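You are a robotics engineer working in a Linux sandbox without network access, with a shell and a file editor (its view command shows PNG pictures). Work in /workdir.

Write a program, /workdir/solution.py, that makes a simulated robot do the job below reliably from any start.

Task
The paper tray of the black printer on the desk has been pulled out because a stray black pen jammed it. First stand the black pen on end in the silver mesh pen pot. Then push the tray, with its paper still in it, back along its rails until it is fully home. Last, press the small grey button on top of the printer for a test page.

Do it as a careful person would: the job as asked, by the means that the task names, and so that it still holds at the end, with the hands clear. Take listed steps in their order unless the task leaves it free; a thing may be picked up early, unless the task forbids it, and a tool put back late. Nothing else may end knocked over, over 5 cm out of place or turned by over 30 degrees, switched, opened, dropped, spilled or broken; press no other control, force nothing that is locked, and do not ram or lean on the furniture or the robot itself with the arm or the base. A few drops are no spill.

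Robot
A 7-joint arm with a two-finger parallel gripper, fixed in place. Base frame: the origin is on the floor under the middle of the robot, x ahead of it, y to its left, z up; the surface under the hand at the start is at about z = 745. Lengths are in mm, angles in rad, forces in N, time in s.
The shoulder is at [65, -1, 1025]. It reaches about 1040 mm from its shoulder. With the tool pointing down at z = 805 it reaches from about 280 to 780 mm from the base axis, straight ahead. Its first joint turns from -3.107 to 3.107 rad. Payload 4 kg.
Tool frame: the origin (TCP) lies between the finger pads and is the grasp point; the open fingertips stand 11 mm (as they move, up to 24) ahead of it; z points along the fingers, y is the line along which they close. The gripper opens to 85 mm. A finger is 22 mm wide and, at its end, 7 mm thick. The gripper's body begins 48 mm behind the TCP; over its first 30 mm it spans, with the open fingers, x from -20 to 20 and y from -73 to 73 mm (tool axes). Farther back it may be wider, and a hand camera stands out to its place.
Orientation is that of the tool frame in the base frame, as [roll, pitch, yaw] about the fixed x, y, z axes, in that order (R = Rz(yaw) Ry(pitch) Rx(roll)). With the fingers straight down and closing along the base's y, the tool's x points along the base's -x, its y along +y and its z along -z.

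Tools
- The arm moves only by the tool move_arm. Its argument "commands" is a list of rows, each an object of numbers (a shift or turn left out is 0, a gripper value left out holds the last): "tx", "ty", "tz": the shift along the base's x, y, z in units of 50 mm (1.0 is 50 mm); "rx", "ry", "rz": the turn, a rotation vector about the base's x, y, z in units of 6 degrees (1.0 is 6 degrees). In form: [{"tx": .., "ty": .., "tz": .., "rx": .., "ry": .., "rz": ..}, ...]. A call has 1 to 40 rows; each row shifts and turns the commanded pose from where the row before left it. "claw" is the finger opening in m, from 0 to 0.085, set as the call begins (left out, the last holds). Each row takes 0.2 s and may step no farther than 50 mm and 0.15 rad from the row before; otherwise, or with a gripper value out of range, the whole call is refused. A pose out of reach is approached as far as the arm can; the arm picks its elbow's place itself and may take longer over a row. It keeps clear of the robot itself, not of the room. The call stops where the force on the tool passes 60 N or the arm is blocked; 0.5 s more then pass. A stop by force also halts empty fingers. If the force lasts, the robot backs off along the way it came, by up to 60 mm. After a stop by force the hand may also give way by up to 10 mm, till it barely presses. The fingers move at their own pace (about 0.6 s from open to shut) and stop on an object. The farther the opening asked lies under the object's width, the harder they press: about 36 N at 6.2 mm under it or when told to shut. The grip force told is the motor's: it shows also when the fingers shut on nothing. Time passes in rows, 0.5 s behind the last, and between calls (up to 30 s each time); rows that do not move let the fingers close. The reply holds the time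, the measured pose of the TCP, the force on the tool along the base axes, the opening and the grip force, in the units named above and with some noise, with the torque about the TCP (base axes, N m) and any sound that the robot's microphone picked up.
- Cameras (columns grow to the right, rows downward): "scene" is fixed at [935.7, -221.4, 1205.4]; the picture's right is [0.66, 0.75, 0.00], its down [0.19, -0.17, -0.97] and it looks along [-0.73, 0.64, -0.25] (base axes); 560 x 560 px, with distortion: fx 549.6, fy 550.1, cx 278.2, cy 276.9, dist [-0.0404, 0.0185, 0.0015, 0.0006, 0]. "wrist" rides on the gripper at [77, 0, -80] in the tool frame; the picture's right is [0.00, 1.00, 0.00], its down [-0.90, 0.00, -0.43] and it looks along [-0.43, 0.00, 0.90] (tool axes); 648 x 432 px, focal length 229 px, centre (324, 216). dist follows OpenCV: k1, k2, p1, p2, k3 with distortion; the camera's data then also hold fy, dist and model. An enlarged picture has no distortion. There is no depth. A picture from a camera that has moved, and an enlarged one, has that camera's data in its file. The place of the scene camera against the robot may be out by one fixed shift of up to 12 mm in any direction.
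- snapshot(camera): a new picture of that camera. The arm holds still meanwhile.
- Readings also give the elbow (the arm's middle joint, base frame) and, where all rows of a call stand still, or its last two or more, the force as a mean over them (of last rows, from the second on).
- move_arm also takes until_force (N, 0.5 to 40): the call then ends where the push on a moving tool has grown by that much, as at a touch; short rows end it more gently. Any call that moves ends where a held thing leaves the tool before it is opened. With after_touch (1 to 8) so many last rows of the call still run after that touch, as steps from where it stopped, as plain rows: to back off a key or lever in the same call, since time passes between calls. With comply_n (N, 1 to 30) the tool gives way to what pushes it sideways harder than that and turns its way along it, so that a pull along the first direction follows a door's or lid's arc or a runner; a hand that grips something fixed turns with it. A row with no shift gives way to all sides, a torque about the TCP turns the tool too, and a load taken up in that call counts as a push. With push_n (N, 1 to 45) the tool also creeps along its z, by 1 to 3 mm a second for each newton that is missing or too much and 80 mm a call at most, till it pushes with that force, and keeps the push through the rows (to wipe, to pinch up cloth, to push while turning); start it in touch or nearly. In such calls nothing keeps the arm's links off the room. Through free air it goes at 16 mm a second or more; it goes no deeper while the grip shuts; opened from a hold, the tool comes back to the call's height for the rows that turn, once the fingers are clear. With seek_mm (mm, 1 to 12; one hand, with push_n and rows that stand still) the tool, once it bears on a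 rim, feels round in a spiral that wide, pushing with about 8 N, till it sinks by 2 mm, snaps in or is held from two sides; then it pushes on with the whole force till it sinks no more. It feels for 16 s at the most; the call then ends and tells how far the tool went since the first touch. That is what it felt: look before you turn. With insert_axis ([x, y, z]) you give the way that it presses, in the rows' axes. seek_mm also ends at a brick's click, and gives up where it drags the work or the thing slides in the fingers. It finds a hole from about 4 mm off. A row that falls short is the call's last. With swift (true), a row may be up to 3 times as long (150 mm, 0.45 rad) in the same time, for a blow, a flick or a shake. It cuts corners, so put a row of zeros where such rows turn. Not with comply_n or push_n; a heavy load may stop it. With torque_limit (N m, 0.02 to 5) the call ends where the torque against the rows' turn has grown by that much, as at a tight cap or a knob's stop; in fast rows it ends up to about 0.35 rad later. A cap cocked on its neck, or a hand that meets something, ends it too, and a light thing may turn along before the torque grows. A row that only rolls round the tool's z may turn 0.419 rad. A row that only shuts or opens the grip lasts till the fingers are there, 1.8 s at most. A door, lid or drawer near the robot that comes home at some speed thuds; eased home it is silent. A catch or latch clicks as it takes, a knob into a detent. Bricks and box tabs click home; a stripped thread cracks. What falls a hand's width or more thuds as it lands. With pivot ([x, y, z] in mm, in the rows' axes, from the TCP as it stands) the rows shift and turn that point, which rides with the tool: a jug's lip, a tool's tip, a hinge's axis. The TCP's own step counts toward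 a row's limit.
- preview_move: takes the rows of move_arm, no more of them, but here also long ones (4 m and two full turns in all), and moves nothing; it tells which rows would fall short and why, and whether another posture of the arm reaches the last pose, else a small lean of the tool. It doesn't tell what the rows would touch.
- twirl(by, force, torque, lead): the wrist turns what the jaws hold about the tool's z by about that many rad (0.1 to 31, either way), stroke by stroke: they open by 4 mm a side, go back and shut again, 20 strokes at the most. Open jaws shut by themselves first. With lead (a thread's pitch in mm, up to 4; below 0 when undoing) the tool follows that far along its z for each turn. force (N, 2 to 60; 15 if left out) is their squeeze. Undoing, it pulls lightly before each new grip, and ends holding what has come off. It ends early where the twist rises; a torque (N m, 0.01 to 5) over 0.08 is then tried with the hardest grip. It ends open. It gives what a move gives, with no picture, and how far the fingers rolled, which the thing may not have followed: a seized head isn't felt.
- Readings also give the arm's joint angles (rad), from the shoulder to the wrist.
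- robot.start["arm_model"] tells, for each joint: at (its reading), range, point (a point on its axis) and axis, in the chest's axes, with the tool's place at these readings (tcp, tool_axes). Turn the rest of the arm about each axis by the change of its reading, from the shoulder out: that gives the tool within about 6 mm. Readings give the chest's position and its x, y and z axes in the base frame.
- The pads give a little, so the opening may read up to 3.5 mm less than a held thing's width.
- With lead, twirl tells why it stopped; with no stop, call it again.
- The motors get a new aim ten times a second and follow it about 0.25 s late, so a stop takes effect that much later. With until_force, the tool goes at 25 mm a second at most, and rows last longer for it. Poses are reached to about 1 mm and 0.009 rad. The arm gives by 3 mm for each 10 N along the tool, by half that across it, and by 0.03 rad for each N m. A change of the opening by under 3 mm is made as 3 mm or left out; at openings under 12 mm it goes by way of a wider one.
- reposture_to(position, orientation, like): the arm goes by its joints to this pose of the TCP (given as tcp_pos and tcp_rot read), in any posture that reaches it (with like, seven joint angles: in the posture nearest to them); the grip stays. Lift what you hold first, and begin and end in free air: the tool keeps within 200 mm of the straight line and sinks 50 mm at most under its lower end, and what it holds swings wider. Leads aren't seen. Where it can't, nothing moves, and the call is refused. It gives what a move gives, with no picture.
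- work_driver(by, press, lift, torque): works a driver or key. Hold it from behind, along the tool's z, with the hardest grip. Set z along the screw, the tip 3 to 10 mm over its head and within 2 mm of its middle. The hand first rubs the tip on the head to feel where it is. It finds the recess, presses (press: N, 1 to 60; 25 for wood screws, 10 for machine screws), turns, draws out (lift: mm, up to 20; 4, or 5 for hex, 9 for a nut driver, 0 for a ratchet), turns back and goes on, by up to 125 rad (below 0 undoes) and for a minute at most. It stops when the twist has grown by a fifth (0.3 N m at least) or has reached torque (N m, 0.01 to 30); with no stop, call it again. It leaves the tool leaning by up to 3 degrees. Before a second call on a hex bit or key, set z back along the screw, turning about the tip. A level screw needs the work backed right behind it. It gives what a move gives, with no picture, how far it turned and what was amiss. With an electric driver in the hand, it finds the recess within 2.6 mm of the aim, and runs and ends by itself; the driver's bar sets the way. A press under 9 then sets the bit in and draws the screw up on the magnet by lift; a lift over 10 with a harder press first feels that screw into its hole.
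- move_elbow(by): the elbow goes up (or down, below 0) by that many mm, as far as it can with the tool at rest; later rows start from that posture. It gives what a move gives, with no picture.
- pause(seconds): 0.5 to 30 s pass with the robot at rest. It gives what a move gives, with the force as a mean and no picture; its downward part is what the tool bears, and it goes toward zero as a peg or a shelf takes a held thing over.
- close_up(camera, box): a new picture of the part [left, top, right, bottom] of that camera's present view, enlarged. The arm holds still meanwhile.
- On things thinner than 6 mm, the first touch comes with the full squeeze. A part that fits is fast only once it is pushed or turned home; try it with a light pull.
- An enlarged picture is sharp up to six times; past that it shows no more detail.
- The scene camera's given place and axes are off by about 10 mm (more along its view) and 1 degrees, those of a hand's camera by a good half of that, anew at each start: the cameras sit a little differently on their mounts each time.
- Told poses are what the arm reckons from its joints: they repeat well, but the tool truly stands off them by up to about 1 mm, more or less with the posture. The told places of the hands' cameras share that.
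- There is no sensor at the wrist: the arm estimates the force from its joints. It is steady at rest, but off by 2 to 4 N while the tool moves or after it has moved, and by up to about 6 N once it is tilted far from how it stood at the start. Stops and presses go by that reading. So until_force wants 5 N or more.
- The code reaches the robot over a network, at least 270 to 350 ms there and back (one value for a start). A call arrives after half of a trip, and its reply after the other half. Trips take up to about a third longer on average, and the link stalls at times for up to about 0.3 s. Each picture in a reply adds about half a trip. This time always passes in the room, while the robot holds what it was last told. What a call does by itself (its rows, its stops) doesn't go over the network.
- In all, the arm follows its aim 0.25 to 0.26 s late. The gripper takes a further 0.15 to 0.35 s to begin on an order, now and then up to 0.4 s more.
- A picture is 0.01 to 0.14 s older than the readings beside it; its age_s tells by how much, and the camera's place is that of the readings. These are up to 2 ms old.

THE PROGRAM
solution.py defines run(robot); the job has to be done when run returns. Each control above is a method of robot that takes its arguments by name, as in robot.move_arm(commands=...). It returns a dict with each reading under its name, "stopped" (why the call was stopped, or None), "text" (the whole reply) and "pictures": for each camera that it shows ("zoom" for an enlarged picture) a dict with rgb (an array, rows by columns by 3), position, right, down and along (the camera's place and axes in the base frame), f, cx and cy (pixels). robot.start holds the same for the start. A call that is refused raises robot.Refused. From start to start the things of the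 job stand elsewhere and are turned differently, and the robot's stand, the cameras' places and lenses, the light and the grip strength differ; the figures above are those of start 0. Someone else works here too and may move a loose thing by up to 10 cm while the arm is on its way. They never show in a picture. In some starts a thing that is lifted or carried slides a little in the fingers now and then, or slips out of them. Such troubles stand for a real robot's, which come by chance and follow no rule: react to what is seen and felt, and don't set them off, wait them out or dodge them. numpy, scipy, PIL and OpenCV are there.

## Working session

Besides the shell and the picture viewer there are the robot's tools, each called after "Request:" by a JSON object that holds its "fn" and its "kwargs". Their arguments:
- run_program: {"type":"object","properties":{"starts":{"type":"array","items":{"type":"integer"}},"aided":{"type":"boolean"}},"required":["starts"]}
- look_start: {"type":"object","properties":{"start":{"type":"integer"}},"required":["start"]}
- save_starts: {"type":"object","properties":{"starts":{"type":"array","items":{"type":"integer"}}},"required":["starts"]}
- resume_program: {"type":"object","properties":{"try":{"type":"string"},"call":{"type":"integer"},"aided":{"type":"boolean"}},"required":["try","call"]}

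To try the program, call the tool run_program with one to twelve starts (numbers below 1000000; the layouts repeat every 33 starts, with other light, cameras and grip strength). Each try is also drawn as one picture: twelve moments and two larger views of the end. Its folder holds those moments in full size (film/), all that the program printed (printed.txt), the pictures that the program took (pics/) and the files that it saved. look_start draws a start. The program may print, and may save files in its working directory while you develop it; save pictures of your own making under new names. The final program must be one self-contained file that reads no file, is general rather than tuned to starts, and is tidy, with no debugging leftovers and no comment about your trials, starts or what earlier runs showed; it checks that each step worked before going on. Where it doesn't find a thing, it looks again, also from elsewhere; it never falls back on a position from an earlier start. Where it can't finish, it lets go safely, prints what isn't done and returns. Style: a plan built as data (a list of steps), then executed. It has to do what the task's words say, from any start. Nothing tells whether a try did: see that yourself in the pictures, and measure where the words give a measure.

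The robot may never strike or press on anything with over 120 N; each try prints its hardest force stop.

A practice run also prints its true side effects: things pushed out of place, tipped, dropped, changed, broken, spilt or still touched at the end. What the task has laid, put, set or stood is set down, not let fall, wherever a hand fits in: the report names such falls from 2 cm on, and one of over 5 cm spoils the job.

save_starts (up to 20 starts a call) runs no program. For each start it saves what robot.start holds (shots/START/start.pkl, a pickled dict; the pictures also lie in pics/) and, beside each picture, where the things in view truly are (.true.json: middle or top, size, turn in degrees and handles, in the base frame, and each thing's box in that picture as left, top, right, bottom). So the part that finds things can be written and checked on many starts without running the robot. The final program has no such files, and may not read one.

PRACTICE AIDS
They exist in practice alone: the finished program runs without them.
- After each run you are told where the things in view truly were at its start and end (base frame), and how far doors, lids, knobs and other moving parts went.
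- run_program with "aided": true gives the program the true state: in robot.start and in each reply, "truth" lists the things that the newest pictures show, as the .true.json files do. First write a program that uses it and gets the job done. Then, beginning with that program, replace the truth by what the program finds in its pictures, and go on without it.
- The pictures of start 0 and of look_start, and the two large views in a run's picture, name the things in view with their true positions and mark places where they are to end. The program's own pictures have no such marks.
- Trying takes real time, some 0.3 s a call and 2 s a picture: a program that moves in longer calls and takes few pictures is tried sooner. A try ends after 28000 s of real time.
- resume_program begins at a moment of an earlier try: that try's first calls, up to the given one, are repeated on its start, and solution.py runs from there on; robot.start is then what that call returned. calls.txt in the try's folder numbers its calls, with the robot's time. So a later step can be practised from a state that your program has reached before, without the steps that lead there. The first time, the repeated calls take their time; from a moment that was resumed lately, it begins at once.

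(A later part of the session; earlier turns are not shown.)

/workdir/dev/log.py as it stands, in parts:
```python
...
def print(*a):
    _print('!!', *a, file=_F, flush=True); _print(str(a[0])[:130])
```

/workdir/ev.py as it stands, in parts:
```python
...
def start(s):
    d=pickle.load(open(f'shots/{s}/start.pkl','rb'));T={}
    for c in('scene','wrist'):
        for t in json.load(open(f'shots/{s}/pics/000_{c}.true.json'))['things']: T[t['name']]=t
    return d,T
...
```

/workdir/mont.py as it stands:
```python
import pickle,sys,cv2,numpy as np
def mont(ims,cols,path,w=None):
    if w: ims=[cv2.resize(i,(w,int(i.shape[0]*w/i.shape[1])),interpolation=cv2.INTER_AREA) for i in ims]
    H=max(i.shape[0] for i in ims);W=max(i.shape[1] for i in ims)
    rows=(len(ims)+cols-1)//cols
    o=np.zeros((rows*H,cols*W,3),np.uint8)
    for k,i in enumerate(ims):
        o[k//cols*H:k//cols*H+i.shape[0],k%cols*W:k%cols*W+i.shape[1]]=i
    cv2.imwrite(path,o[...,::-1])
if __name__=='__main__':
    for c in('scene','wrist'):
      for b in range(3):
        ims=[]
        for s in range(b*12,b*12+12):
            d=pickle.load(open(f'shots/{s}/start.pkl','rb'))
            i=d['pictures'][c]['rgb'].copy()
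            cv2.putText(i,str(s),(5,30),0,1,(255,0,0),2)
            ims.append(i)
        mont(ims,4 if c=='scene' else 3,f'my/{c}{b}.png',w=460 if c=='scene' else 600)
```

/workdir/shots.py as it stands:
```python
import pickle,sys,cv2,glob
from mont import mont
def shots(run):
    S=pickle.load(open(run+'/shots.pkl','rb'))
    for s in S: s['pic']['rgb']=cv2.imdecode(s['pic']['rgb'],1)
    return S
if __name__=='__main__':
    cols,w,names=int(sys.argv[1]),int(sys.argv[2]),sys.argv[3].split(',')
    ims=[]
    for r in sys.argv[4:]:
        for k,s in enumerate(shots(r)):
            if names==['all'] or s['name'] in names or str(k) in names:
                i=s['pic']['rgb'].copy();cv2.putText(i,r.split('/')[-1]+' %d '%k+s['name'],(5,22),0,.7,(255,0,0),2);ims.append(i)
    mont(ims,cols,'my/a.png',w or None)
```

Request:
{"fn": "run_program", "kwargs": {"starts": [3], "aided": true}}

```text
start 3: the program ran to its end; ended at 162 s after 61 calls; force stops 0; side effects: none; picture: runs/007_start3/film.png
truly, at the start (base frame, mm): pen middle [360.0, 592.0, 787.0], turned -79.0 degrees; pen pot middle [350.0, 200.0, 794.0], turned 90.0 degrees; laser printer paper tray middle [390.0, 571.0, 774.0], slid to 220.0 (shut 0.0, open 246.0); laser printer print button middle [233.0, 725.0, 964.0], slid to -0.0 (shut 0.0, open 3.0); tape dispenser middle [100.0, 610.0, 781.0], turned 170.0 degrees; invoice middle [-50.0, 420.0, 746.0], turned 170.0 degrees
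truly, at the end (base frame, mm): pen middle [360.0, 179.0, 817.0], turned -66.0 degrees; pen pot middle [350.0, 200.0, 794.0], turned 90.0 degrees; laser printer paper tray middle [390.0, 791.0, 774.0], slid to 0.0 (shut 0.0, open 246.0); laser printer print button middle [233.0, 725.0, 964.0], slid to -0.0 (shut 0.0, open 3.0); invoice middle [-50.0, 420.0, 746.0], turned 170.0 degrees; tape dispenser middle [100.0, 610.0, 781.0], turned 170.0 degrees; mobile phone middle [-95.0, 342.0, 751.0], turned 90.0 degrees
truly, parts that move: laser printer paper tray slides from 0 (shut) to 246 (open) mm: 220 at the start, -0 to 220 on the way, 0 at the end; laser printer print button slides from 0 (shut) to 3 (open) mm: -0 at the start, -0 to 3 on the way, -0 at the end; stapler arm turns from 0 (shut) to 9 (open) degrees: -0 at the start, -0 to -0 on the way, -0 at the end; computer power button slides from 0 (shut) to 3 (open) mm: -0 at the start, -0 to -0 on the way, -0 at the end
Could not pick up the pen: the arm stopped early (stopped in row 7: the held thing left the tool; the commanded pose is now the me
The job is done.
```

```bash
cd /workdir && sed -E 's/ q=\[[^]]*\]//' runs/007_start3/log.txt | cut -c1-210
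```

```text
# == find the tray 
# travel 865.0 0 room 23 
  t=2.9 n=10 {} p=[398.3, 514.3, 1083.4] F=[0.2, -1.3, -0.4] w=85.1 g=0.1 ez=1389 
@ 0 find_tray w=85.1 pen [360.0, 592.0, 787.0] -79.0 0 pot [350.0, 200.0, 794.0]
# == measure the tray 
# travel 865.0 0 room 23 
  t=5.1 n=4 {} p=[366.7, 485.9, 1065.3] F=[1.7, 0.5, -1.1] w=85.1 g=0.0 ez=1409 
@ 1 measure_tray w=85.1 pen [360.0, 592.0, 787.0] -79.0 0 pot [350.0, 200.0, 794.0]
# travel 865.0 0 room 23 
  t=10.3 n=19 {} p=[334.1, 493.0, 1010.6] F=[0.1, 0.6, 0.4] w=85.1 g=0.0 ez=1397 
  t=11.4 n=1 {} p=[335.6, 492.6, 1011.5] F=[1.0, -0.8, -1.4] w=85.1 g=0.0 ez=1398 
@ 2 measure_tray w=85.1 pen [360.0, 592.0, 787.0] -79.0 0 pot [350.0, 200.0, 794.0]
# travel 865.0 0 room 23 
  t=16.3 n=18 {} p=[318.6, 535.8, 1029.3] F=[1.1, -0.8, -1.7] w=85.1 g=0.0 ez=1371 
@ 3 measure_tray w=85.1 pen [360.0, 592.0, 787.0] -79.0 0 pot [350.0, 200.0, 794.0]
# travel 865.0 0 room 23 
  t=23.0 n=27 {} p=[323.2, 433.4, 976.8] F=[-0.8, 1.4, 2.0] w=85.1 g=0.1 ez=1434 
  t=24.1 n=1 {} p=[324.2, 432.5, 975.3] F=[-0.4, -2.3, 1.5] w=85.1 g=0.0 ez=1434 
@ 4 measure_tray w=85.1 pen [360.0, 592.0, 787.0] -79.0 0 pot [350.0, 200.0, 794.0]
# tray [ 3.89238e+02  4.76579e+02 -6.00000e-03  1.99649e+02] mount [ 1.446e+00  4.235e+00  4.764e+00 -9.000e-03 -1.000e-02  3.000e-03] {'error': 0.16, 'n': [[26, 26, 33, 32], [26, 26, 33, 32], [26, 23, 33, 33],
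# == find the pen pot 
# travel 865.0 0 room 23 
  t=27.1 n=8 {} p=[352.7, 256.0, 1039.5] F=[-1.0, -0.7, 0.0] w=85.1 g=0.0 ez=1445 
@ 5 find_pot w=85.1 pen [360.0, 592.0, 787.0] -79.0 0 pot [350.0, 200.0, 794.0]
# pot [348.37487506 198.58153729 745.        ] {'pot': 0.7400000095367432}
# == find the pen 
# travel 865.0 0 room 23 
  t=30.3 n=9 {} p=[367.8, 485.5, 984.0] F=[-0.2, -0.3, 1.8] w=85.1 g=0.1 ez=1390 
@ 6 find_pen w=85.1 pen [360.0, 592.0, 787.0] -79.0 0 pot [350.0, 200.0, 794.0]
# == pick up the pen {'pen': [1.0, 0.98, 1.0]}
# pen Pen(centre=array([359.61453992, 598.25850611, 787.        ]), axis=array([-0.18677131,  0.98240342,  0.        ]), floor=782.0) local [-30. 122. 787.] 
# grasp open 28 along [0.82 0.   0.57] length 116.0 z [-0.11  0.56 -0.82] 
# travel 865.0 0 room 23 
  t=36.0 n=17 {'claw': 0.028} p=[369.6, 549.3, 869.0] F=[1.7, 0.6, 1.7] w=28.2 g=0.0 ez=1337 
@ 7 pick_pen w=28.2 pen [360.0, 592.0, 787.0] -79.0 0 pot [350.0, 200.0, 794.0]
# seen Pen(centre=array([358.79918186, 597.50346999, 787.        ]), axis=array([-0.18768277,  0.9822297 ,  0.        ]), floor=782.0) {'pen': [1.0, 0.98, 1.0]}
  t=38.2 n=4 {} p=[368.2, 549.3, 822.2] F=[1.2, 1.7, 1.8] w=28.2 g=0.1 ez=1311 
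  t=42.8 n=20 {'until_force': 5} p=[368.1, 549.8, 807.7] F=[2.7, 1.3, 2.9] w=28.2 g=0.0 ez=1301 {'stopped': 'stopped in row 18: the force on the tool changed by as much as was asked; the commanded po'}
# off -0.9 above -0.5 
  t=43.8 n=1 {} p=[368.1, 549.7, 808.7] F=[1.9, 1.2, 2.5] w=28.2 g=0.1 ez=1302 
  t=45.8 n=0 {'claw': 0} p=[368.1, 549.7, 808.8] F=[1.9, 1.1, 2.6] w=9.3 g=21.5 ez=1302 
  t=47.8 n=10 {} p=[367.4, 537.7, 843.0] F=[2.3, 1.5, 1.1] w=0.0 g=16.7 ez=1326 {'stopped': 'stopped in row 7: the held thing left the tool; the commanded pose is now the measured one'}
!! Could not pick up the pen: the arm stopped early (stopped in row 7: the held thing left the tool; the commanded pose is now the measured one).
# == find the pen 
# travel 865.0 0 room 23 
  t=51.2 n=13 {} p=[400.4, 508.6, 993.5] F=[1.3, 0.4, 1.3] w=0.0 g=17.3 ez=1376 
@ 8 find_pen w=0.0 pen [358.0, 580.0, 787.0] -79.0 0 pot [350.0, 200.0, 794.0]
# == pick up the pen {'pen': [1.0, 0.98, 1.0]}
# pen Pen(centre=array([357.4653063 , 585.33721026, 787.        ]), axis=array([-0.17996837,  0.9836724 ,  0.        ]), floor=782.0) local [-32. 109. 787.] 
# grasp open 28 along [ 0.82 -0.    0.57] length 116.0 z [-0.1   0.56 -0.82] 
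# travel 865.0 0 room 23 
  t=55.8 n=13 {'claw': 0.028} p=[367.2, 535.7, 868.6] F=[0.8, 0.6, 2.3] w=28.2 g=0.0 ez=1342 
@ 9 pick_pen w=28.2 pen [358.0, 580.0, 787.0] -79.0 0 pot [350.0, 200.0, 794.0]
# seen Pen(centre=array([356.9570254 , 585.01890819, 787.        ]), axis=array([-0.18032851,  0.98360644,  0.        ]), floor=782.0) {'pen': [1.0, 0.98, 1.0]}
  t=58.0 n=4 {} p=[365.9, 536.8, 822.5] F=[2.7, 1.0, 0.4] w=28.2 g=0.0 ez=1314 
  t=62.8 n=20 {'until_force': 5} p=[366.5, 536.4, 807.7] F=[3.3, 0.4, 1.0] w=28.2 g=0.0 ez=1304 {'stopped': 'stopped in row 19: the force on the tool changed by as much as was asked; the commanded po'}
# off -0.5 above -0.8 
  t=63.8 n=1 {} p=[366.2, 536.3, 808.7] F=[2.0, 0.4, 1.7] w=28.2 g=0.0 ez=1305 
  t=65.8 n=0 {'claw': 0} p=[366.2, 536.4, 808.8] F=[2.2, 0.5, 1.6] w=9.3 g=21.5 ez=1305 
  t=68.6 n=10 {} p=[366.4, 536.0, 869.5] F=[0.3, -0.9, 1.2] w=9.3 g=21.9 ez=1341 
# == carry the pen to the pot 
# travel 865.0 0 room 20 
  t=74.1 n=23 {} p=[361.9, 147.6, 989.0] F=[0.3, -1.0, 0.5] w=9.3 g=22.0 ez=1445 
@ 10 look_into_pot w=9.3 pen [352.0, 170.0, 946.0] -64.0 35 inhand along -5.2 side -1.0 out -0.0 tilt exp 35 pot [350.0, 200.0, 794.0]
# pot [350.37487506 199.58153729 745.        ] {'pot': 0.949999988079071}
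# barrel end -15.0 {'width': 9.5}
# == stand the pen on the pot's floor 
# travel 865.0 0 room 23 
  t=82.8 n=36 {} p=[345.2, 209.1, 995.3] F=[-2.0, -1.5, 2.1] w=9.3 g=22.0 ez=1393 
  t=86.6 n=15 {'until_force': 7} p=[345.0, 209.3, 950.6] F=[-3.0, -1.5, 2.0] w=9.3 g=21.4 ez=1377 
@ 11 lower_pen w=9.3 pen [354.0, 194.0, 905.0] -74.0 85 inhand along -5.8 side -0.0 out 0.0 tilt exp 85 pot [350.0, 200.0, 794.0]
# entered True pot [350.37487506 197.58153729 745.        ] {'pot': 0.7799999713897705}
  t=91.8 n=19 {'until_force': 7} p=[344.5, 208.8, 895.7] F=[-1.9, -4.1, 1.6] w=9.3 g=22.4 ez=1351 
  t=99.6 n=40 {'until_force': 5} p=[345.3, 209.2, 865.2] F=[-2.2, -2.6, -0.1] w=9.3 g=22.1 ez=1334 {'stopped': 'stopped in row 35: the force on the tool changed by as much as was asked; the commanded po'}
# left -5.5 
@ 12 <module>_lower_pen w=9.3 pen [354.0, 194.0, 820.0] -69.0 85 inhand along -6.2 side -0.3 out -0.1 tilt exp 85 pot [350.0, 200.0, 794.0]
# == let go of the pen 
  t=101.1 n=1 {} p=[344.7, 209.8, 866.6] F=[-3.3, -2.7, 1.3] w=9.3 g=21.7 ez=1335 
  t=103.1 n=0 {'claw': 30.0} p=[345.6, 209.3, 866.7] F=[-2.8, -1.8, 0.9] w=30.4 g=0.1 ez=1335 
  t=105.9 n=10 {} p=[328.7, 236.0, 1002.6] F=[-2.3, -3.6, -0.5] w=30.4 g=0.0 ez=1388 
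# travel 865.0 0 room 23 
  t=109.9 n=16 {} p=[318.7, 145.7, 984.6] F=[-0.5, -0.6, 0.1] w=30.4 g=0.0 ez=1445 
@ 13 look_into_pot w=30.4 pen [360.0, 179.0, 817.0] -66.0 72 pot [350.0, 200.0, 794.0]
# pot [350.37487506 200.58153729 745.        ] {'pot': 0.9399999976158142}
# == push the tray home {'stands': 1.0}
# travel 865.0 0 room 9 
  t=118.8 n=35 {'claw': 0.0} p=[388.7, 401.4, 797.9] F=[0.9, -0.1, 0.2] w=0.0 g=15.8 ez=1325 
  t=127.6 n=40 {'until_force': 22} p=[389.4, 595.8, 793.4] F=[1.0, -4.7, 2.8] w=0.0 g=14.0 ez=1267 
  t=129.4 n=5 {'until_force': 22} p=[389.5, 619.7, 792.7] F=[0.1, -3.0, 0.4] w=0.0 g=11.9 ez=1255 
  t=135.8 n=28 {'until_force': 20} p=[389.6, 630.7, 791.5] F=[-0.9, -10.2, 1.7] w=0.0 g=12.2 ez=1247 {'heard': 'thud'}
# reached -0.3 
  t=137.2 n=3 {} p=[388.2, 597.1, 794.5] F=[-1.1, 0.8, -0.2] w=0.0 g=16.0 ez=1272 
  t=138.3 n=1 {} p=[390.2, 590.3, 790.7] F=[0.0, 1.7, 0.1] w=0.0 g=15.3 ez=1271 
# == find the button 
# travel 865.0 0 room 23 
  t=145.3 n=31 {} p=[208.9, 619.4, 1035.0] F=[0.0, -1.7, 2.5] w=0.0 g=15.6 ez=1408 
@ 14 find_button w=0.0 pen [360.0, 179.0, 817.0] -66.0 72 pot [350.0, 200.0, 794.0]
# button [232.17441614 725.62760433 968.        ] expected [233.7 726.6 968. ] {'button': 0.7599999904632568}
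# == press the button {'lamp': 0.0}
# travel 865.0 0 room 23 
  t=148.1 n=6 {'claw': 0.0} p=[232.3, 728.2, 1023.8] F=[2.2, -0.9, 0.5] w=0.0 g=15.9 ez=1286 
  t=149.5 n=3 {} p=[232.6, 727.4, 1000.5] F=[0.3, -0.3, 1.0] w=0.0 g=16.6 ez=1287 
  t=154.1 n=19 {'until_force': 10} p=[232.4, 727.6, 990.8] F=[1.1, -1.2, 4.0] w=0.0 g=12.3 ez=1287 {'heard': 'click'}
  t=155.5 n=3 {} p=[232.4, 727.6, 1016.2] F=[0.5, -1.1, 0.6] w=0.0 g=15.7 ez=1286 
  t=156.5 n=1 {} p=[232.6, 727.6, 1020.9] F=[-0.3, 0.5, -0.5] w=0.0 g=15.5 ez=1285 
# travel 865.0 0 room 23 
  t=158.7 n=6 {} p=[206.5, 617.9, 1035.0] F=[-0.1, -1.0, 1.0] w=0.0 g=15.8 ez=1409 
@ 15 press_button w=0.0 pen [360.0, 179.0, 817.0] -66.0 72 pot [350.0, 200.0, 794.0]
# clicked True printed False 
# travel 865.0 0 room 23 
  t=162.0 n=10 {} p=[148.4, 370.3, 1118.2] F=[0.2, -2.1, 0.0] w=0.0 g=15.8 ez=1440 
!! The job is done.
```

```bash
cd /workdir && python shots.py 3 648 5,10,11,12,13,15 runs/007_start3
```

```text
(no output)
```

View /workdir/my/a.png

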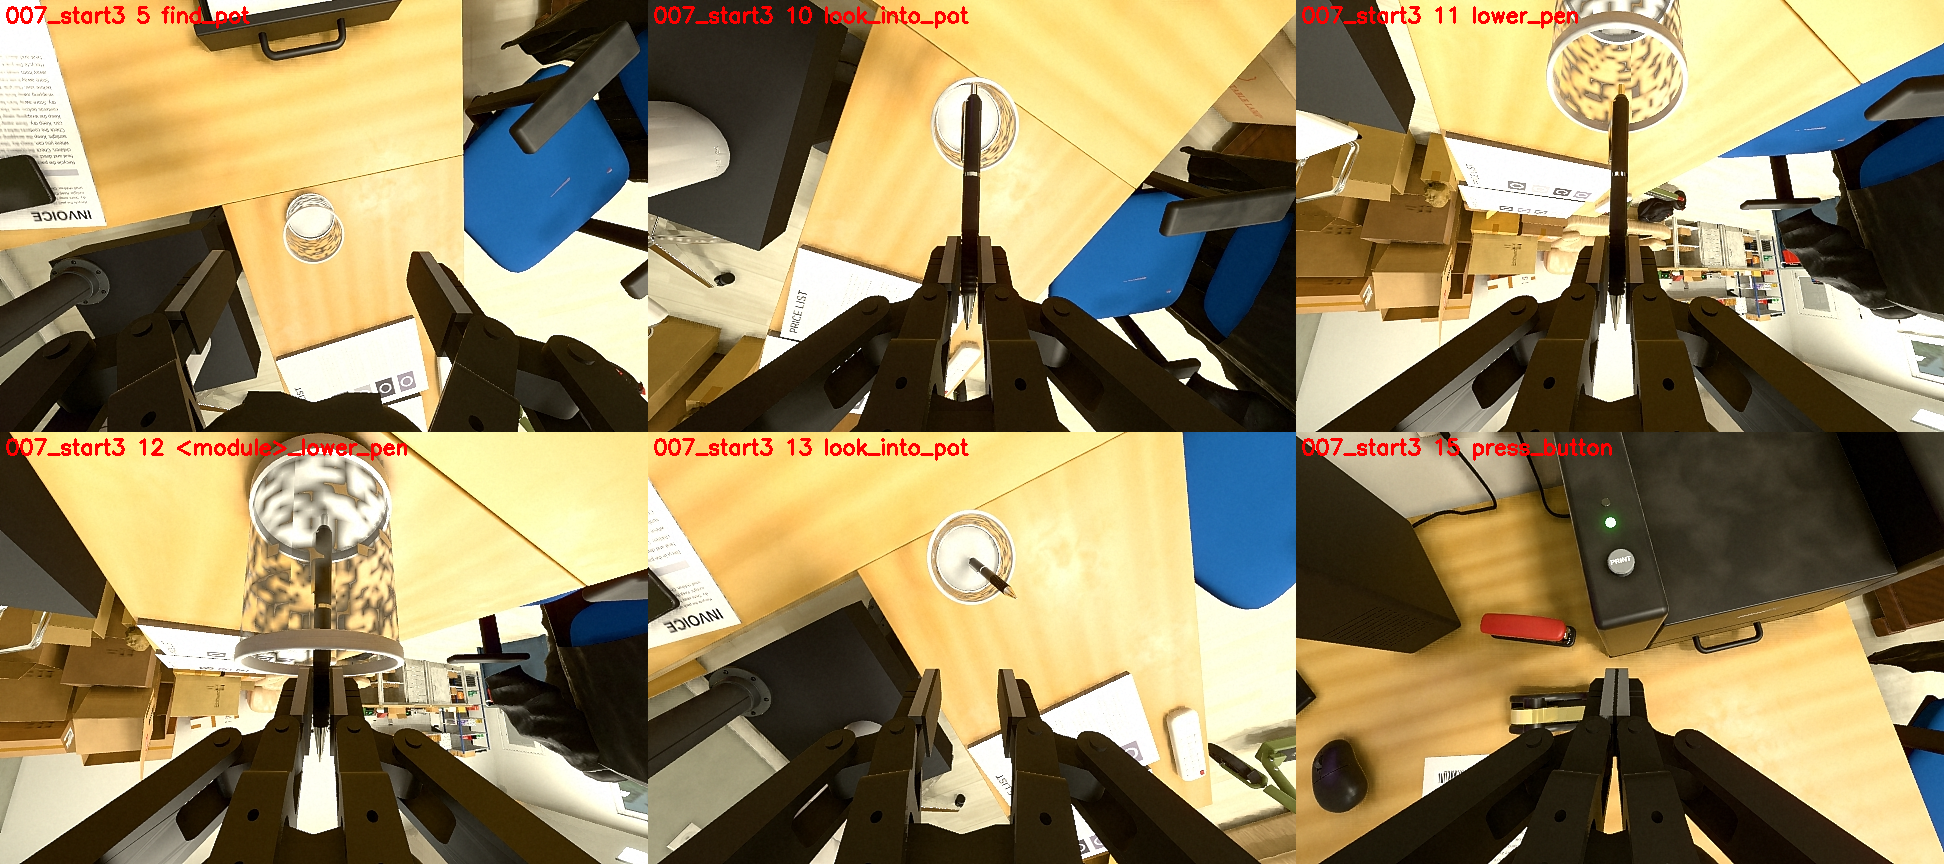

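Request:
{"fn": "run_program", "kwargs": {"starts": [11,18,24,5], "aided": true}}

```text
start 11: the program ran to its end; ended at 263 s after 101 calls; force stops 0; side effects: none; picture: runs/008_start11/film.png
truly, at the start (base frame, mm): pen middle [476.0, 545.0, 787.0], turned -79.0 degrees; pen pot middle [350.0, 200.0, 794.0], turned 90.0 degrees; laser printer paper tray middle [390.0, 571.0, 774.0], slid to 220.0 (shut 0.0, open 246.0); laser printer print button middle [233.0, 725.0, 964.0], slid to -0.0 (shut 0.0, open 3.0)
truly, at the end (base frame, mm): pen middle [345.0, 203.0, 807.0], turned -55.0 degrees; pen pot middle [350.0, 200.0, 794.0], turned 90.0 degrees; laser printer paper tray middle [390.0, 791.0, 774.0], slid to 0.0 (shut 0.0, open 246.0); laser printer print button middle [233.0, 725.0, 964.0], slid to -0.0 (shut 0.0, open 3.0); invoice middle [-50.0, 420.0, 746.0], turned 170.0 degrees; tape dispenser middle [100.0, 610.0, 781.0], turned 170.0 degrees; mobile phone middle [-95.0, 342.0, 751.0], turned 90.0 degrees
truly, parts that move: laser printer paper tray slides from 0 (shut) to 246 (open) mm: 220 at the start, -0 to 220 on the way, 0 at the end; laser printer print button slides from 0 (shut) to 3 (open) mm: -0 at the start, -0 to 3 on the way, -0 at the end; stapler arm turns from 0 (shut) to 9 (open) degrees: -0 at the start, -0 to -0 on the way, -0 at the end; computer power button slides from 0 (shut) to 3 (open) mm: -0 at the start, -0 to -0 on the way, -0 at the end
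Could not pick up the pen: the pen had to be pulled free first.
Could not pick up the pen: the arm stopped early (stopped in row 7: the held thing left the tool; the commanded pose is now the me
Could not carry the pen to the pot: the arm stopped early (stopped in row 20: the held thing left the tool; the commanded pose is 
Could not pick up the pen: the arm stopped early (stopped in row 5: the held thing left the tool; the commanded pose is now the me
The job is done.

start 18: the program ran to its end; ended at 213 s after 72 calls; force stops 0; side effects: none; picture: runs/008_start18/film.png
truly, at the start (base frame, mm): pen middle [688.0, -440.0, 787.0], turned -122.0 degrees; pen pot middle [250.0, -400.0, 794.0], turned 0.0 degrees; laser printer paper tray middle [621.0, -440.0, 774.0], slid to 220.0 (shut 0.0, open 246.0); laser printer print button middle [775.0, -283.0, 964.0], slid to -0.0 (shut 0.0, open 3.0)
truly, at the end (base frame, mm): pen middle [227.0, -406.0, 817.0], turned -169.0 degrees; pen pot middle [250.0, -400.0, 794.0], turned 0.0 degrees; laser printer paper tray middle [841.0, -440.0, 774.0], slid to 0.2 (shut 0.0, open 246.0); laser printer print button middle [775.0, -283.0, 964.0], slid to -0.0 (shut 0.0, open 3.0); invoice middle [470.0, 0.0, 746.0], turned 80.0 degrees; mobile phone middle [392.0, 45.0, 751.0], turned 0.0 degrees; tape dispenser middle [660.0, -150.0, 781.0], turned 80.0 degrees; computer power button middle [817.0, 32.0, 1055.0], slid to -0.0 (shut 0.0, open 3.0)
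truly, parts that move: laser printer paper tray slides from 0 (shut) to 246 (open) mm: 220 at the start, 0.2 to 220.3 on the way, 0.2 at the end; laser printer print button slides from 0 (shut) to 3 (open) mm: -0 at the start, -0 to 3 on the way, -0 at the end; stapler arm turns from 0 (shut) to 9 (open) degrees: -0 at the start, -0 to -0 on the way, -0 at the end; computer power button slides from 0 (shut) to 3 (open) mm: -0 at the start, -0 to -0 on the way, -0 at the end
Could not pick up the pen: the pen had to be pulled free first.
Could not pick up the pen: the pen had to be pulled free first.
The job is done.

start 24: the program ran to its end; ended at 13 s after 5 calls; force stops 0; side effects: none; picture: runs/008_start24/film.png
truly, at the start (base frame, mm): pen middle [382.0, 687.0, 787.0], turned 15.0 degrees; pen pot middle [350.0, 250.0, 794.0], turned 90.0 degrees; laser printer paper tray middle [390.0, 621.0, 774.0], slid to 220.0 (shut 0.0, open 246.0); laser printer print button middle [233.0, 775.0, 964.0], slid to -0.0 (shut 0.0, open 3.0)
truly, at the end (base frame, mm): pen middle [382.0, 687.0, 787.0], turned 15.0 degrees; pen pot middle [350.0, 250.0, 794.0], turned 90.0 degrees; laser printer paper tray middle [390.0, 621.0, 774.0], slid to 220.0 (shut 0.0, open 246.0); laser printer print button middle [233.0, 775.0, 964.0], slid to -0.0 (shut 0.0, open 3.0); stack of paper middle [390.0, 671.0, 776.0], turned 0.0 degrees
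truly, parts that move: laser printer paper tray slides from 0 (shut) to 246 (open) mm: 220 at the start, 220 to 220 on the way, 220 at the end; laser printer print button slides from 0 (shut) to 3 (open) mm: -0 at the start, -0 to -0 on the way, -0 at the end
Could not find the tray: the arm stopped early (stopped in row 17: the arm was blocked; the commanded pose is now the measured one
Could not find the tray: the arm could not reach its goal.
Could not move clear: the arm could not reach its goal.
Not done: find the tray, measure the tray, find the pen pot, find the pen, pick up the pen, carry the pen to the pot, stand the pe

start 5: the program ran to its end; ended at 149 s after 55 calls; force stops 0; side effects: none; picture: runs/008_start5/film.png
truly, at the start (base frame, mm): pen middle [580.0, -360.0, 787.0], turned -3.0 degrees; pen pot middle [200.0, -350.0, 794.0], turned 0.0 degrees; laser printer paper tray middle [571.0, -390.0, 774.0], slid to 220.0 (shut 0.0, open 246.0); laser printer print button middle [725.0, -233.0, 964.0], slid to -0.0 (shut 0.0, open 3.0); invoice middle [420.0, 50.0, 746.0], turned 80.0 degrees; mobile phone middle [342.0, 95.0, 751.0], turned 0.0 degrees; computer power button middle [767.0, 82.0, 1055.0], slid to -0.0 (shut 0.0, open 3.0); tape dispenser middle [610.0, -100.0, 781.0], turned 80.0 degrees
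truly, at the end (base frame, mm): pen middle [180.0, -362.0, 817.0], turned 34.0 degrees; pen pot middle [200.0, -350.0, 794.0], turned 0.0 degrees; laser printer paper tray middle [791.0, -390.0, 774.0], slid to 0.0 (shut 0.0, open 246.0); laser printer print button middle [725.0, -233.0, 964.0], slid to -0.0 (shut 0.0, open 3.0); tape dispenser middle [610.0, -100.0, 781.0], turned 80.0 degrees; computer power button middle [767.0, 82.0, 1055.0], slid to -0.0 (shut 0.0, open 3.0); invoice middle [420.0, 50.0, 746.0], turned 80.0 degrees; mobile phone middle [342.0, 95.0, 751.0], turned 0.0 degrees
truly, parts that move: laser printer paper tray slides from 0 (shut) to 246 (open) mm: 220 at the start, -0 to 220 on the way, 0 at the end; laser printer print button slides from 0 (shut) to 3 (open) mm: -0 at the start, -0 to 3 on the way, -0 at the end; computer power button slides from 0 (shut) to 3 (open) mm: -0 at the start, -0 to -0 on the way, -0 at the end; stapler arm turns from 0 (shut) to 9 (open) degrees: -0 at the start, -0 to -0 on the way, -0 at the end
The job is done.
```

```bash
cd /workdir && cat runs/008_start24/log.txt | cut -c1-260; echo; cat > lg.sh <<'E'
# short log: lg.sh run [from] [to]
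sed -E 's/ q=\[[^]]*\]//; s/np\.float64//g; s/array//g; s/([0-9]\.[0-9]{2})[0-9]+/\1/g; s/; the commanded.*//; s/the force on the tool changed by as much as was asked/force/; s/ ez=[0-9]+//' $1/log.txt | grep -v "^# travel 865.0 0 " | awk -v a="${2:-== find the pen $}" -v b="${3:-== push}" '$0~a{p=1} $0~b{p=0} p' | cut -c1-170
E
bash lg.sh runs/008_start11
```

```text
# == find the tray 
# travel 865.0 0 room 23 
  t=8.2 n=17 {} p=[372.9, 426.3, 1116.0] F=[1.2, -0.1, -0.6] w=85.2 g=0.1 q=[3.08, -0.59, 1.63, 1.46, 0.64, 1.22, 1.54] ez=1377 {'stopped': 'stopped in row 17: the arm was blocked; the commanded pose is now the measured one'}
!! Could not find the tray: the arm stopped early (stopped in row 17: the arm was blocked; the commanded pose is now the measured one).
# == find the tray 
# travel 865.0 0 room 23 
  t=9.7 n=9 {} p=[372.9, 426.3, 1116.0] F=[0.9, -0.1, -0.3] w=85.2 g=0.0 q=[3.08, -0.59, 1.63, 1.46, 0.64, 1.22, 1.54] ez=1377 
  t=10.7 n=5 {} p=[372.9, 426.3, 1116.0] F=[0.8, -0.2, -0.5] w=85.2 g=0.2 q=[3.08, -0.59, 1.63, 1.46, 0.64, 1.22, 1.54] ez=1377 
!! Could not find the tray: the arm could not reach its goal.
# travel 865.0 0 room 23 
  t=11.9 n=8 {} p=[372.9, 426.3, 1116.0] F=[0.9, -0.3, -0.6] w=85.2 g=0.2 q=[3.08, -0.59, 1.63, 1.46, 0.64, 1.22, 1.54] ez=1377 
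  t=12.9 n=4 {} p=[372.9, 426.3, 1116.0] F=[0.9, 0.0, -0.6] w=85.2 g=0.1 q=[3.08, -0.59, 1.63, 1.46, 0.64, 1.22, 1.54] ez=1377 
!! Could not move clear: the arm could not reach its goal.
!! Not done: find the tray, measure the tray, find the pen pot, find the pen, pick up the pen, carry the pen to the pot, stand the pen on the pot's floor, let go of the pen, push the tray home, find the button, press the button.

# == find the pen 
  t=30.8 n=9 {} p=[369.7, 487.3, 984.0] F=[-0.2, -0.4, -1.1] w=85.3 g=0.0 
@ 6 find_pen w=85.3 pen [476.0, 545.0, 787.0] -79.0 0 pot [350.0, 200.0, 794.0]
# == pick up the pen {'pen': [1.0, 0.96, 1.0]}
# pen Pen(centre=([474.96, 549.56, 787.        ]), axis=([-0.16,  0.98,  0.        ]), floor=782.0) local [ 85.  73. 787.] 
# rake [ 88. 120. 810.] z [ 0.01  0.39 -0.92] spin 1.7 pull [-49.  -8.   0.] 
  t=37.7 n=14 {'claw': 0.0} p=[429.6, 586.3, 855.1] F=[0.6, 0.0, 0.5] w=0.0 g=24.9 
  t=40.7 n=10 {} p=[478.5, 595.5, 824.7] F=[0.7, -0.5, -0.5] w=0.0 g=25.2 
  t=45.5 n=19 {'until_force': 5} p=[479.4, 596.0, 810.5] F=[0.8, -1.1, 0.8] w=0.0 g=25.2 {'stopped': 'stopped in row 19: force
  t=46.6 n=1 {} p=[479.1, 595.4, 810.8] F=[0.3, -0.5, 0.2] w=0.0 g=25.6 
  t=51.6 n=20 {'until_force': 15} p=[429.9, 587.5, 813.1] F=[3.0, -0.2, 1.7] w=0.0 g=24.3 
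  t=53.8 n=7 {} p=[428.5, 587.5, 871.2] F=[0.0, 0.1, -2.9] w=0.0 g=25.2 
  t=54.9 n=1 {} p=[429.4, 587.8, 872.9] F=[0.4, 0.2, -3.1] w=0.0 g=25.3 
!! Could not pick up the pen: the pen had to be pulled free first.
# == find the pen 
  t=57.1 n=7 {} p=[397.9, 504.0, 991.7] F=[0.3, -0.4, -2.9] w=0.0 g=25.0 
@ 7 find_pen w=0.0 pen [434.0, 538.0, 786.0] -73.0 54 pot [350.0, 200.0, 794.0]
# == pick up the pen {'pen': [1.0, 0.99, 1.0]}
# pen Pen(centre=([431.31, 543.33, 787.        ]), axis=([-0.27,  0.96,  0.        ]), floor=782.0) local [ 42.  66. 787.] 
# grasp open 28 along [0.91 0.   0.42] length 116.0 z [-0.11  0.41 -0.91] 
  t=61.8 n=12 {'claw': 0.02} p=[444.8, 499.7, 868.4] F=[0.2, -0.8, -0.7] w=27.9 g=0.0 
@ 8 pick_pen w=27.9 pen [434.0, 538.0, 786.0] -73.0 54 pot [350.0, 200.0, 794.0]
# seen Pen(centre=([431.33, 543.90, 787.        ]), axis=([-0.27,  0.96,  0.        ]), floor=782.0) {'pen': [0.29, 0.61, 0.0]}
  t=64.0 n=4 {} p=[443.9, 500.4, 822.6] F=[-0.4, -0.4, -1.1] w=27.9 g=0.1 
  t=68.4 n=20 {'until_force': 5} p=[444.2, 500.2, 808.5] F=[-1.0, -0.9, 1.1] w=27.9 g=0.1 {'stopped': 'stopped in row 18: force
# off 0.3 above -0.1 
  t=69.4 n=1 {} p=[443.8, 500.6, 809.4] F=[-0.8, -0.6, 0.7] w=27.9 g=0.1 
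  t=71.5 n=0 {'claw': 0} p=[443.8, 500.6, 809.4] F=[-0.4, -0.3, 0.6] w=9.2 g=30.2 
  t=73.8 n=7 {} p=[444.1, 499.6, 868.9] F=[0.0, -0.3, -2.7] w=0.0 g=24.4 {'stopped': 'stopped in row 7: the held thing left the tool
!! Could not pick up the pen: the arm stopped early (stopped in row 7: the held thing left the tool
# == find the pen 
  t=76.7 n=10 {} p=[393.7, 499.1, 990.5] F=[1.3, 0.0, -1.9] w=0.0 g=25.1 
@ 9 find_pen w=0.0 pen [446.0, 541.0, 788.0] -71.0 72 pot [350.0, 200.0, 794.0]
# == pick up the pen {'pen': [1.0, 0.94, 1.0]}
# pen Pen(centre=([442.48, 546.30, 787.        ]), axis=([-0.31,  0.94 ,  0.        ]), floor=782.0) local [ 53.  69. 787.] 
# grasp open 28 along [0.91 0.   0.42] length 116.0 z [-0.13  0.4  -0.91] 
  t=80.7 n=10 {'claw': 0.02} p=[457.3, 502.3, 868.3] F=[0.3, 0.4, -1.3] w=27.9 g=0.0 
@ 10 pick_pen w=27.9 pen [446.0, 541.0, 788.0] -71.0 72 pot [350.0, 200.0, 794.0]
# seen Pen(centre=([442.64, 546.52, 787.        ]), axis=([-0.31,  0.95,  0.        ]), floor=782.0) {'pen': [1.0, 0.88, 1.0]}
  t=83.1 n=4 {} p=[456.1, 503.6, 822.6] F=[0.2, 0.8, 0.1] w=27.9 g=0.1 
  t=87.9 n=20 {'until_force': 5} p=[456.6, 503.9, 808.3] F=[-0.3, -0.7, -0.1] w=27.9 g=0.0 {'stopped': 'stopped in row 19: force
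# off 0.1 above -0.3 
  t=89.0 n=1 {} p=[456.5, 503.9, 809.3] F=[0.1, -0.9, -1.3] w=27.9 g=0.0 
  t=91.2 n=0 {'claw': 0} p=[456.6, 503.9, 809.4] F=[0.2, -0.8, -1.3] w=9.7 g=30.5 
  t=93.6 n=7 {} p=[456.4, 503.8, 869.3] F=[-0.9, -0.4, -1.8] w=9.2 g=30.7 
# == carry the pen to the pot 
  t=98.5 n=22 {} p=[358.4, 173.0, 979.0] F=[0.5, 1.5, -1.2] w=0.0 g=25.1 {'stopped': 'stopped in row 20: the held thing left the tool
!! Could not carry the pen to the pot: the arm stopped early (stopped in row 20: the held thing left the tool
# == find the pen 
  t=101.7 n=12 {} p=[395.5, 500.2, 989.6] F=[-0.4, 0.2, 0.0] w=0.0 g=24.7 
@ 11 find_pen w=0.0 pen [458.0, 340.0, 750.0] 14.0 179 pot [350.0, 200.0, 794.0]
  t=105.8 n=13 {} p=[350.7, 146.3, 989.3] F=[0.3, 0.8, -1.4] w=0.0 g=24.4 
@ 12 look_into_pot w=0.0 pen [458.0, 340.0, 750.0] 14.0 179 pot [350.0, 200.0, 794.0]
# pot [350.71 201.08  745.        ] {'pot': 0.99}
  t=108.2 n=4 {} p=[306.7, 131.0, 1010.0] F=[0.6, 0.4, -1.3] w=0.0 g=25.1 
  t=109.3 n=1 {} p=[305.0, 129.7, 1009.9] F=[0.6, 0.1, -1.1] w=0.0 g=24.4 
@ 13 find_pen w=0.0 pen [458.0, 340.0, 750.0] 14.0 179 pot [350.0, 200.0, 794.0]
# == pick up the pen {'pen': [1.0, 0.87, 1.0]}
# pen Pen(centre=([460.66, 337.74, 750.        ]), axis=([0.97, 0.21, 0.        ]), floor=745.0) local [  76. -139.  750.] 
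# grasp open 28 along [0.91 0.   0.42] length 116.0 z [-0.41 -0.09 -0.91] 
  t=115.9 n=22 {'claw': 0.02} p=[504.6, 347.7, 833.4] F=[0.3, 0.6, -1.7] w=27.9 g=0.0 
  t=117.0 n=1 {} p=[505.1, 347.6, 831.9] F=[1.2, 0.9, -1.1] w=27.9 g=0.0 
@ 14 pick_pen w=27.9 pen [458.0, 340.0, 750.0] 14.0 179 pot [350.0, 200.0, 794.0]
# seen Pen(centre=([452.86 , 337.34, 750.        ]), axis=([0.97, 0.22, 0.        ]), floor=745.0) {'pen': [1.0, 0.94, 1.0]}
  t=119.2 n=4 {} p=[504.5, 348.3, 785.2] F=[0.9, 0.6, 0.0] w=27.9 g=0.1 
  t=123.9 n=20 {'until_force': 5} p=[504.6, 348.7, 771.3] F=[1.1, 0.9, 0.6] w=27.9 g=0.1 {'stopped': 'stopped in row 19: force
# off -1.7 above 0.1 
  t=125.0 n=1 {} p=[504.5, 348.9, 772.1] F=[0.9, 1.4, -0.9] w=27.9 g=0.0 
  t=127.5 n=0 {'claw': 0} p=[504.5, 348.9, 772.1] F=[1.0, 1.3, -0.9] w=9.2 g=31.5 
  t=129.2 n=7 {} p=[504.5, 349.1, 808.3] F=[0.2, 0.7, -1.7] w=0.0 g=24.7 {'stopped': 'stopped in row 5: the held thing left the tool
!! Could not pick up the pen: the arm stopped early (stopped in row 5: the held thing left the tool
# == find the pen 
  t=133.3 n=16 {} p=[404.4, 527.5, 997.5] F=[-0.4, 0.6, -1.0] w=0.0 g=25.2 
@ 15 find_pen w=0.0 pen [459.0, 343.0, 750.0] 15.0 179 pot [350.0, 200.0, 794.0]
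  t=137.4 n=13 {} p=[382.0, 168.8, 992.1] F=[-0.7, 0.7, -1.0] w=0.0 g=24.6 
@ 16 look_into_pot w=0.0 pen [459.0, 343.0, 750.0] 15.0 179 pot [350.0, 200.0, 794.0]
# pot [350.71 201.08  745.        ] {'pot': 0.99}
  t=139.7 n=4 {} p=[324.0, 146.3, 1017.0] F=[0.5, -0.3, -2.0] w=0.0 g=24.8 
@ 17 find_pen w=0.0 pen [459.0, 343.0, 750.0] 15.0 179 pot [350.0, 200.0, 794.0]
# == pick up the pen {'pen': [1.0, 0.89, 1.0]}
# pen Pen(centre=([461.08, 341.03, 750.        ]), axis=([0.97, 0.23, 0.        ]), floor=745.0) local [  76. -135.  750.] 
# grasp open 28 along [ 0.82 -0.    0.57] length 116.0 z [ 0.57  0.06 -0.82] 
  t=150.2 n=40 {'claw': 0.02} p=[398.5, 298.3, 891.5] F=[0.7, -0.1, -0.4] w=27.9 g=0.1 
  t=153.2 n=11 {'claw': 0.02} p=[413.4, 329.4, 834.0] F=[-0.2, -0.6, 0.3] w=27.9 g=0.0 
  t=154.2 n=1 {} p=[412.4, 332.1, 833.6] F=[0.7, 0.0, 0.2] w=27.9 g=0.0 
@ 18 pick_pen w=27.9 pen [459.0, 343.0, 750.0] 15.0 179 pot [350.0, 200.0, 794.0]
# seen Pen(centre=([455.01, 344.16, 750.        ]), axis=([0.97, 0.23 , 0.        ]), floor=745.0) {'pen': [1.0, 0.91, 1.0]}
  t=157.2 n=7 {} p=[411.0, 335.3, 786.6] F=[-0.1, 0.5, -0.5] w=27.9 g=0.0 
  t=162.0 n=20 {'until_force': 5} p=[410.7, 335.9, 772.1] F=[-0.2, 0.1, -1.5] w=27.9 g=0.0 {'stopped': 'stopped in row 20: force
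# off -4.4 above -0.5 
  t=163.1 n=1 {} p=[410.8, 335.9, 772.9] F=[-0.4, 0.1, -2.5] w=27.9 g=0.1 
  t=165.3 n=0 {'claw': 0} p=[410.9, 335.9, 773.5] F=[0.0, 1.6, 0.3] w=10.1 g=31.1 
  t=169.0 n=14 {} p=[411.0, 335.6, 833.7] F=[-0.5, 0.3, -2.4] w=10.1 g=30.6 
# == carry the pen to the pot 
  t=174.9 n=25 {} p=[333.0, 241.8, 992.3] F=[0.9, 1.3, -1.2] w=10.1 g=30.2 
@ 19 look_into_pot w=10.1 pen [340.0, 218.0, 944.0] -80.0 138 inhand along -0.6 side 0.0 out -0.1 tilt exp 38 pot [350.0, 200.0, 794.0]
# pot [350.71 201.08  745.        ] {'pot': 0.99}
# barrel end -19.0 {'width': 9.0}
# == stand the pen on the pot's floor 
  t=184.4 n=40 {} p=[352.6, 199.2, 995.3] F=[0.5, 0.4, -0.7] w=10.1 g=30.9 
  t=185.6 n=2 {} p=[353.0, 197.8, 996.0] F=[-0.8, 0.2, -1.3] w=10.1 g=30.4 
  t=189.4 n=15 {'until_force': 7} p=[352.9, 197.8, 950.7] F=[0.6, 0.1, 0.0] w=10.1 g=31.0 
@ 20 lower_pen w=10.1 pen [345.0, 211.0, 900.0] -64.0 98 inhand along -2.2 side -0.1 out 0.1 tilt exp 81 pot [350.0, 200.0, 794.0]
# entered True pot [350.71 201.08  745.        ] {'pot': 0.81}
  t=194.7 n=19 {'until_force': 7} p=[353.3, 198.1, 895.6] F=[-0.7, 0.2, 0.7] w=10.1 g=31.2 
  t=201.8 n=40 {'until_force': 5} p=[352.9, 198.0, 870.1] F=[-1.2, 0.5, -1.1] w=10.1 g=31.0 {'stopped': 'stopped in row 30: force
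# left -1.3 
@ 21 <module>_lower_pen w=10.1 pen [345.0, 211.0, 819.0] -63.0 98 inhand along -1.7 side 0.0 out -0.2 tilt exp 81 pot [350.0, 200.0, 794.0]
# == let go of the pen 
  t=203.5 n=1 {} p=[352.9, 198.0, 871.5] F=[-0.6, 0.7, -1.7] w=10.1 g=30.8 
  t=205.7 n=0 {'claw': 30.0} p=[352.9, 197.9, 871.6] F=[-0.8, 0.7, -1.5] w=29.6 g=0.1 
  t=208.6 n=10 {} p=[367.7, 172.6, 1010.2] F=[0.5, 0.0, -2.6] w=29.6 g=0.0 
  t=212.5 n=15 {} p=[288.8, 195.6, 985.4] F=[1.9, 0.3, -0.6] w=29.6 g=0.0 
@ 22 look_into_pot w=29.6 pen [345.0, 203.0, 807.0] -55.0 125 pot [350.0, 200.0, 794.0]
# pot [350.71 202.08  745.        ] {'pot': 0.99}
```

View /workdir/runs/008_start24/film.png

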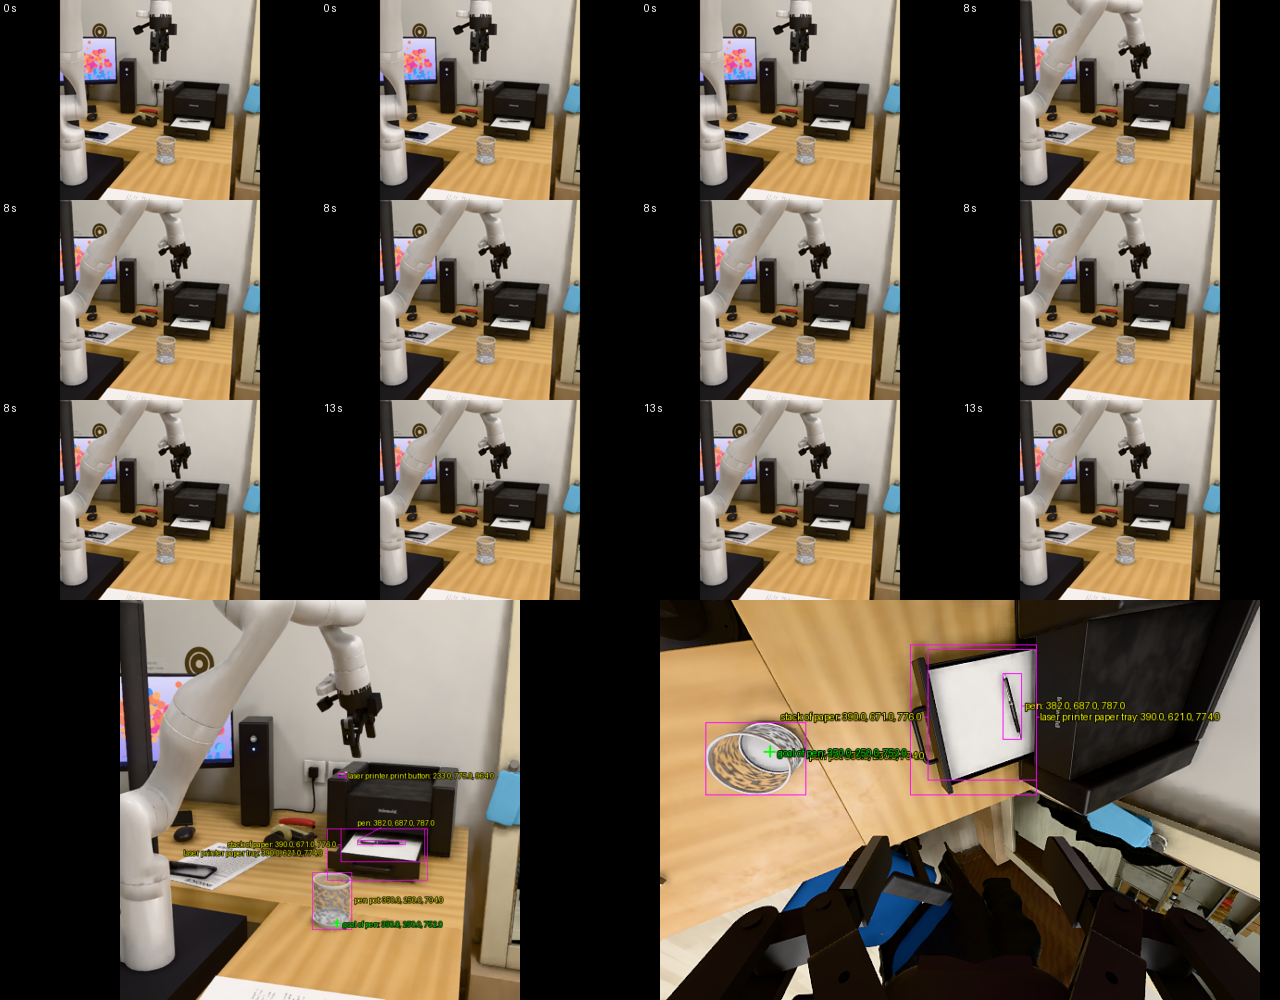

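```bash
cd /workdir && python -c "
from ev import *
for s in list(range(36))+[66,67,99,100]:
    d,T=start(s)
    if s%3==0 or d['joint angles'][1]<0.05: print(s,np.round(d['tcp_pos']),np.round(d['joint angles'],2))
m=d['arm_model'];print({k:np.round(v,2).tolist() for k,v in m.items() if k in('range','axis')})
"; bash lg.sh runs/008_start18 | grep -v "^  t=" | cut -c1-140 | head -24
```

```text
0 [ 155.  343. 1176.] [ 1.31  0.1   0.02  1.33 -0.    1.7   1.85]
3 [ 178.  388. 1128.] [ 1.28  0.22  0.01  1.35 -0.    1.57  1.87]
5 [ 377.    0. 1128.] [ 1.96 -0.62  1.15  1.62  0.57  1.77  2.37]
6 [ 284. -247. 1182.] [-0.38  0.04  0.49  1.38 -0.02  1.72 -2.27]
9 [ 124.  356. 1128.] [ 1.39  0.11 -0.    1.48  0.    1.55  1.75]
12 [ 162.  339. 1185.] [ 1.27  0.11 -0.    1.3   0.    1.74  1.87]
15 [ 227.  300. 1207.] [1.06 0.09 0.   1.25 0.   1.8  2.08]
16 [ 376.  -17. 1199.] [ 1.87 -0.47  1.22  1.38  0.46  1.9   2.61]
17 [ 457.   56. 1128.] [ 2.35 -0.55  1.58  1.39  0.55  1.72  2.46]
18 [ 240. -290. 1190.] [-0.65  0.07  0.41  1.33 -0.03  1.74 -2.09]
20 [ 376.   15. 1127.] [ 1.88 -0.46  1.25  1.62  0.44  1.67  2.52]
21 [ 280. -251. 1194.] [-0.46  0.05  0.43  1.34 -0.02  1.76 -2.26]
22 [ 348.  143. 1221.] [ 0.44  0.04 -0.01  1.25  0.    1.84  2.68]
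24 [ 359.  114. 1196.] [ 2.17 -0.31  1.36  1.38  0.32  1.82  2.4 ]
26 [ 307. -216. 1206.] [-0.31  0.04  0.45  1.3  -0.02  1.8  -2.39]
27 [ 231.  296. 1128.] [ 1.02  0.07 -0.03  1.53  0.    1.55  2.1 ]
30 [ 447.  108. 1128.] [-0.42  0.36 -1.03  1.34  0.3   1.62  2.58]
33 [ 169.  336. 1183.] [1.26 0.1  0.   1.31 0.   1.73 1.89]
66 [ 448.  104. 1127.] [-0.44  0.36 -1.03  1.34  0.3   1.61  2.59]
99 [  58.  371. 1179.] [ 1.63  0.14  0.08  1.28 -0.01  1.72  1.58]
{'range': [[-3.05, 3.05], [-2.2, 2.2], [-3.05, 3.05], [0.03, 2.53], [-3.05, 3.05], [-2.04, 2.04], [-3.05, 3.05]], 'axis': [[0.0, 0.0, 1.0], [-0.99, 0.12, 0.0], [-0.03, -0.21, -0.98], [-0.92, -0.38, 0.11], [0.37, -0.92, -0.12], [-0.93, -0.37, 0.0], [0.0, -0.0, 1.0]]}
# == find the pen 
@ 6 find_pen w=85.3 pen [688.0, -440.0, 787.0] -122.0 0 pot [250.0, -400.0, 794.0]
# == pick up the pen {'pen': [1.0, 0.99, 1.0]}
# pen Pen(centre=([ 692.46, -438.36,  787.        ]), axis=([0.55, 0.83, 0.        ]), floor=782.0) local [ -4. 166. 787.] 
# rake [  8. 169. 808.] z [ 0.78 -0.   -0.62] spin 1.7 pull [-42.  28.  -0.] 
!! Could not pick up the pen: the pen had to be pulled free first.
# == find the pen 
@ 7 find_pen w=0.0 pen [651.0, -415.0, 787.0] -122.0 0 pot [250.0, -400.0, 794.0]
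# == pick up the pen {'pen': [1.0, 0.98, 1.0]}
# pen Pen(centre=([ 655.73, -413.53,  787.        ]), axis=([0.54, 0.83, 0.        ]), floor=782.0) local [-28. 129. 787.] 
# rake [-24. 140. 808.] z [ 0.32 -0.22 -0.92] spin -1.7 pull [-42.  27.  -0.] 
!! Could not pick up the pen: the pen had to be pulled free first.
# == find the pen 
@ 8 find_pen w=0.0 pen [611.0, -387.0, 786.0] -127.0 54 pot [250.0, -400.0, 794.0]
# == pick up the pen {'pen': [1.0, 0.98, 1.0]}
# pen Pen(centre=([ 615.74, -384.29  ,  787.        ]), axis=([0.60, 0.79, 0.        ]), floor=782.0) local [-57.  89. 787.] 
# grasp open 28 along [ 0.91 -0.    0.42] length 116.0 z [ 0.26  0.34 -0.91] 
@ 9 pick_pen w=27.9 pen [611.0, -387.0, 786.0] -127.0 54 pot [250.0, -400.0, 794.0]
# seen Pen(centre=([ 614.23, -383.79,  787.        ]), axis=([0.60, 0.79, 0.        ]), floor=782.0) {'pen': [1.0, 0.98, 1.0]}
# off -1.8 above -0.8 
# == carry the pen to the pot 
@ 10 look_into_pot w=9.2 pen [224.0, -404.0, 953.0] -150.0 64 inhand along -5.7 side -0.4 out 1.2 tilt exp 26 pot [250.0, -400.0, 794.0]
# pot [ 249.13 -401.83  745.        ] {'pot': 0.97}
# barrel end -16.0 {'width': 10.0}
```

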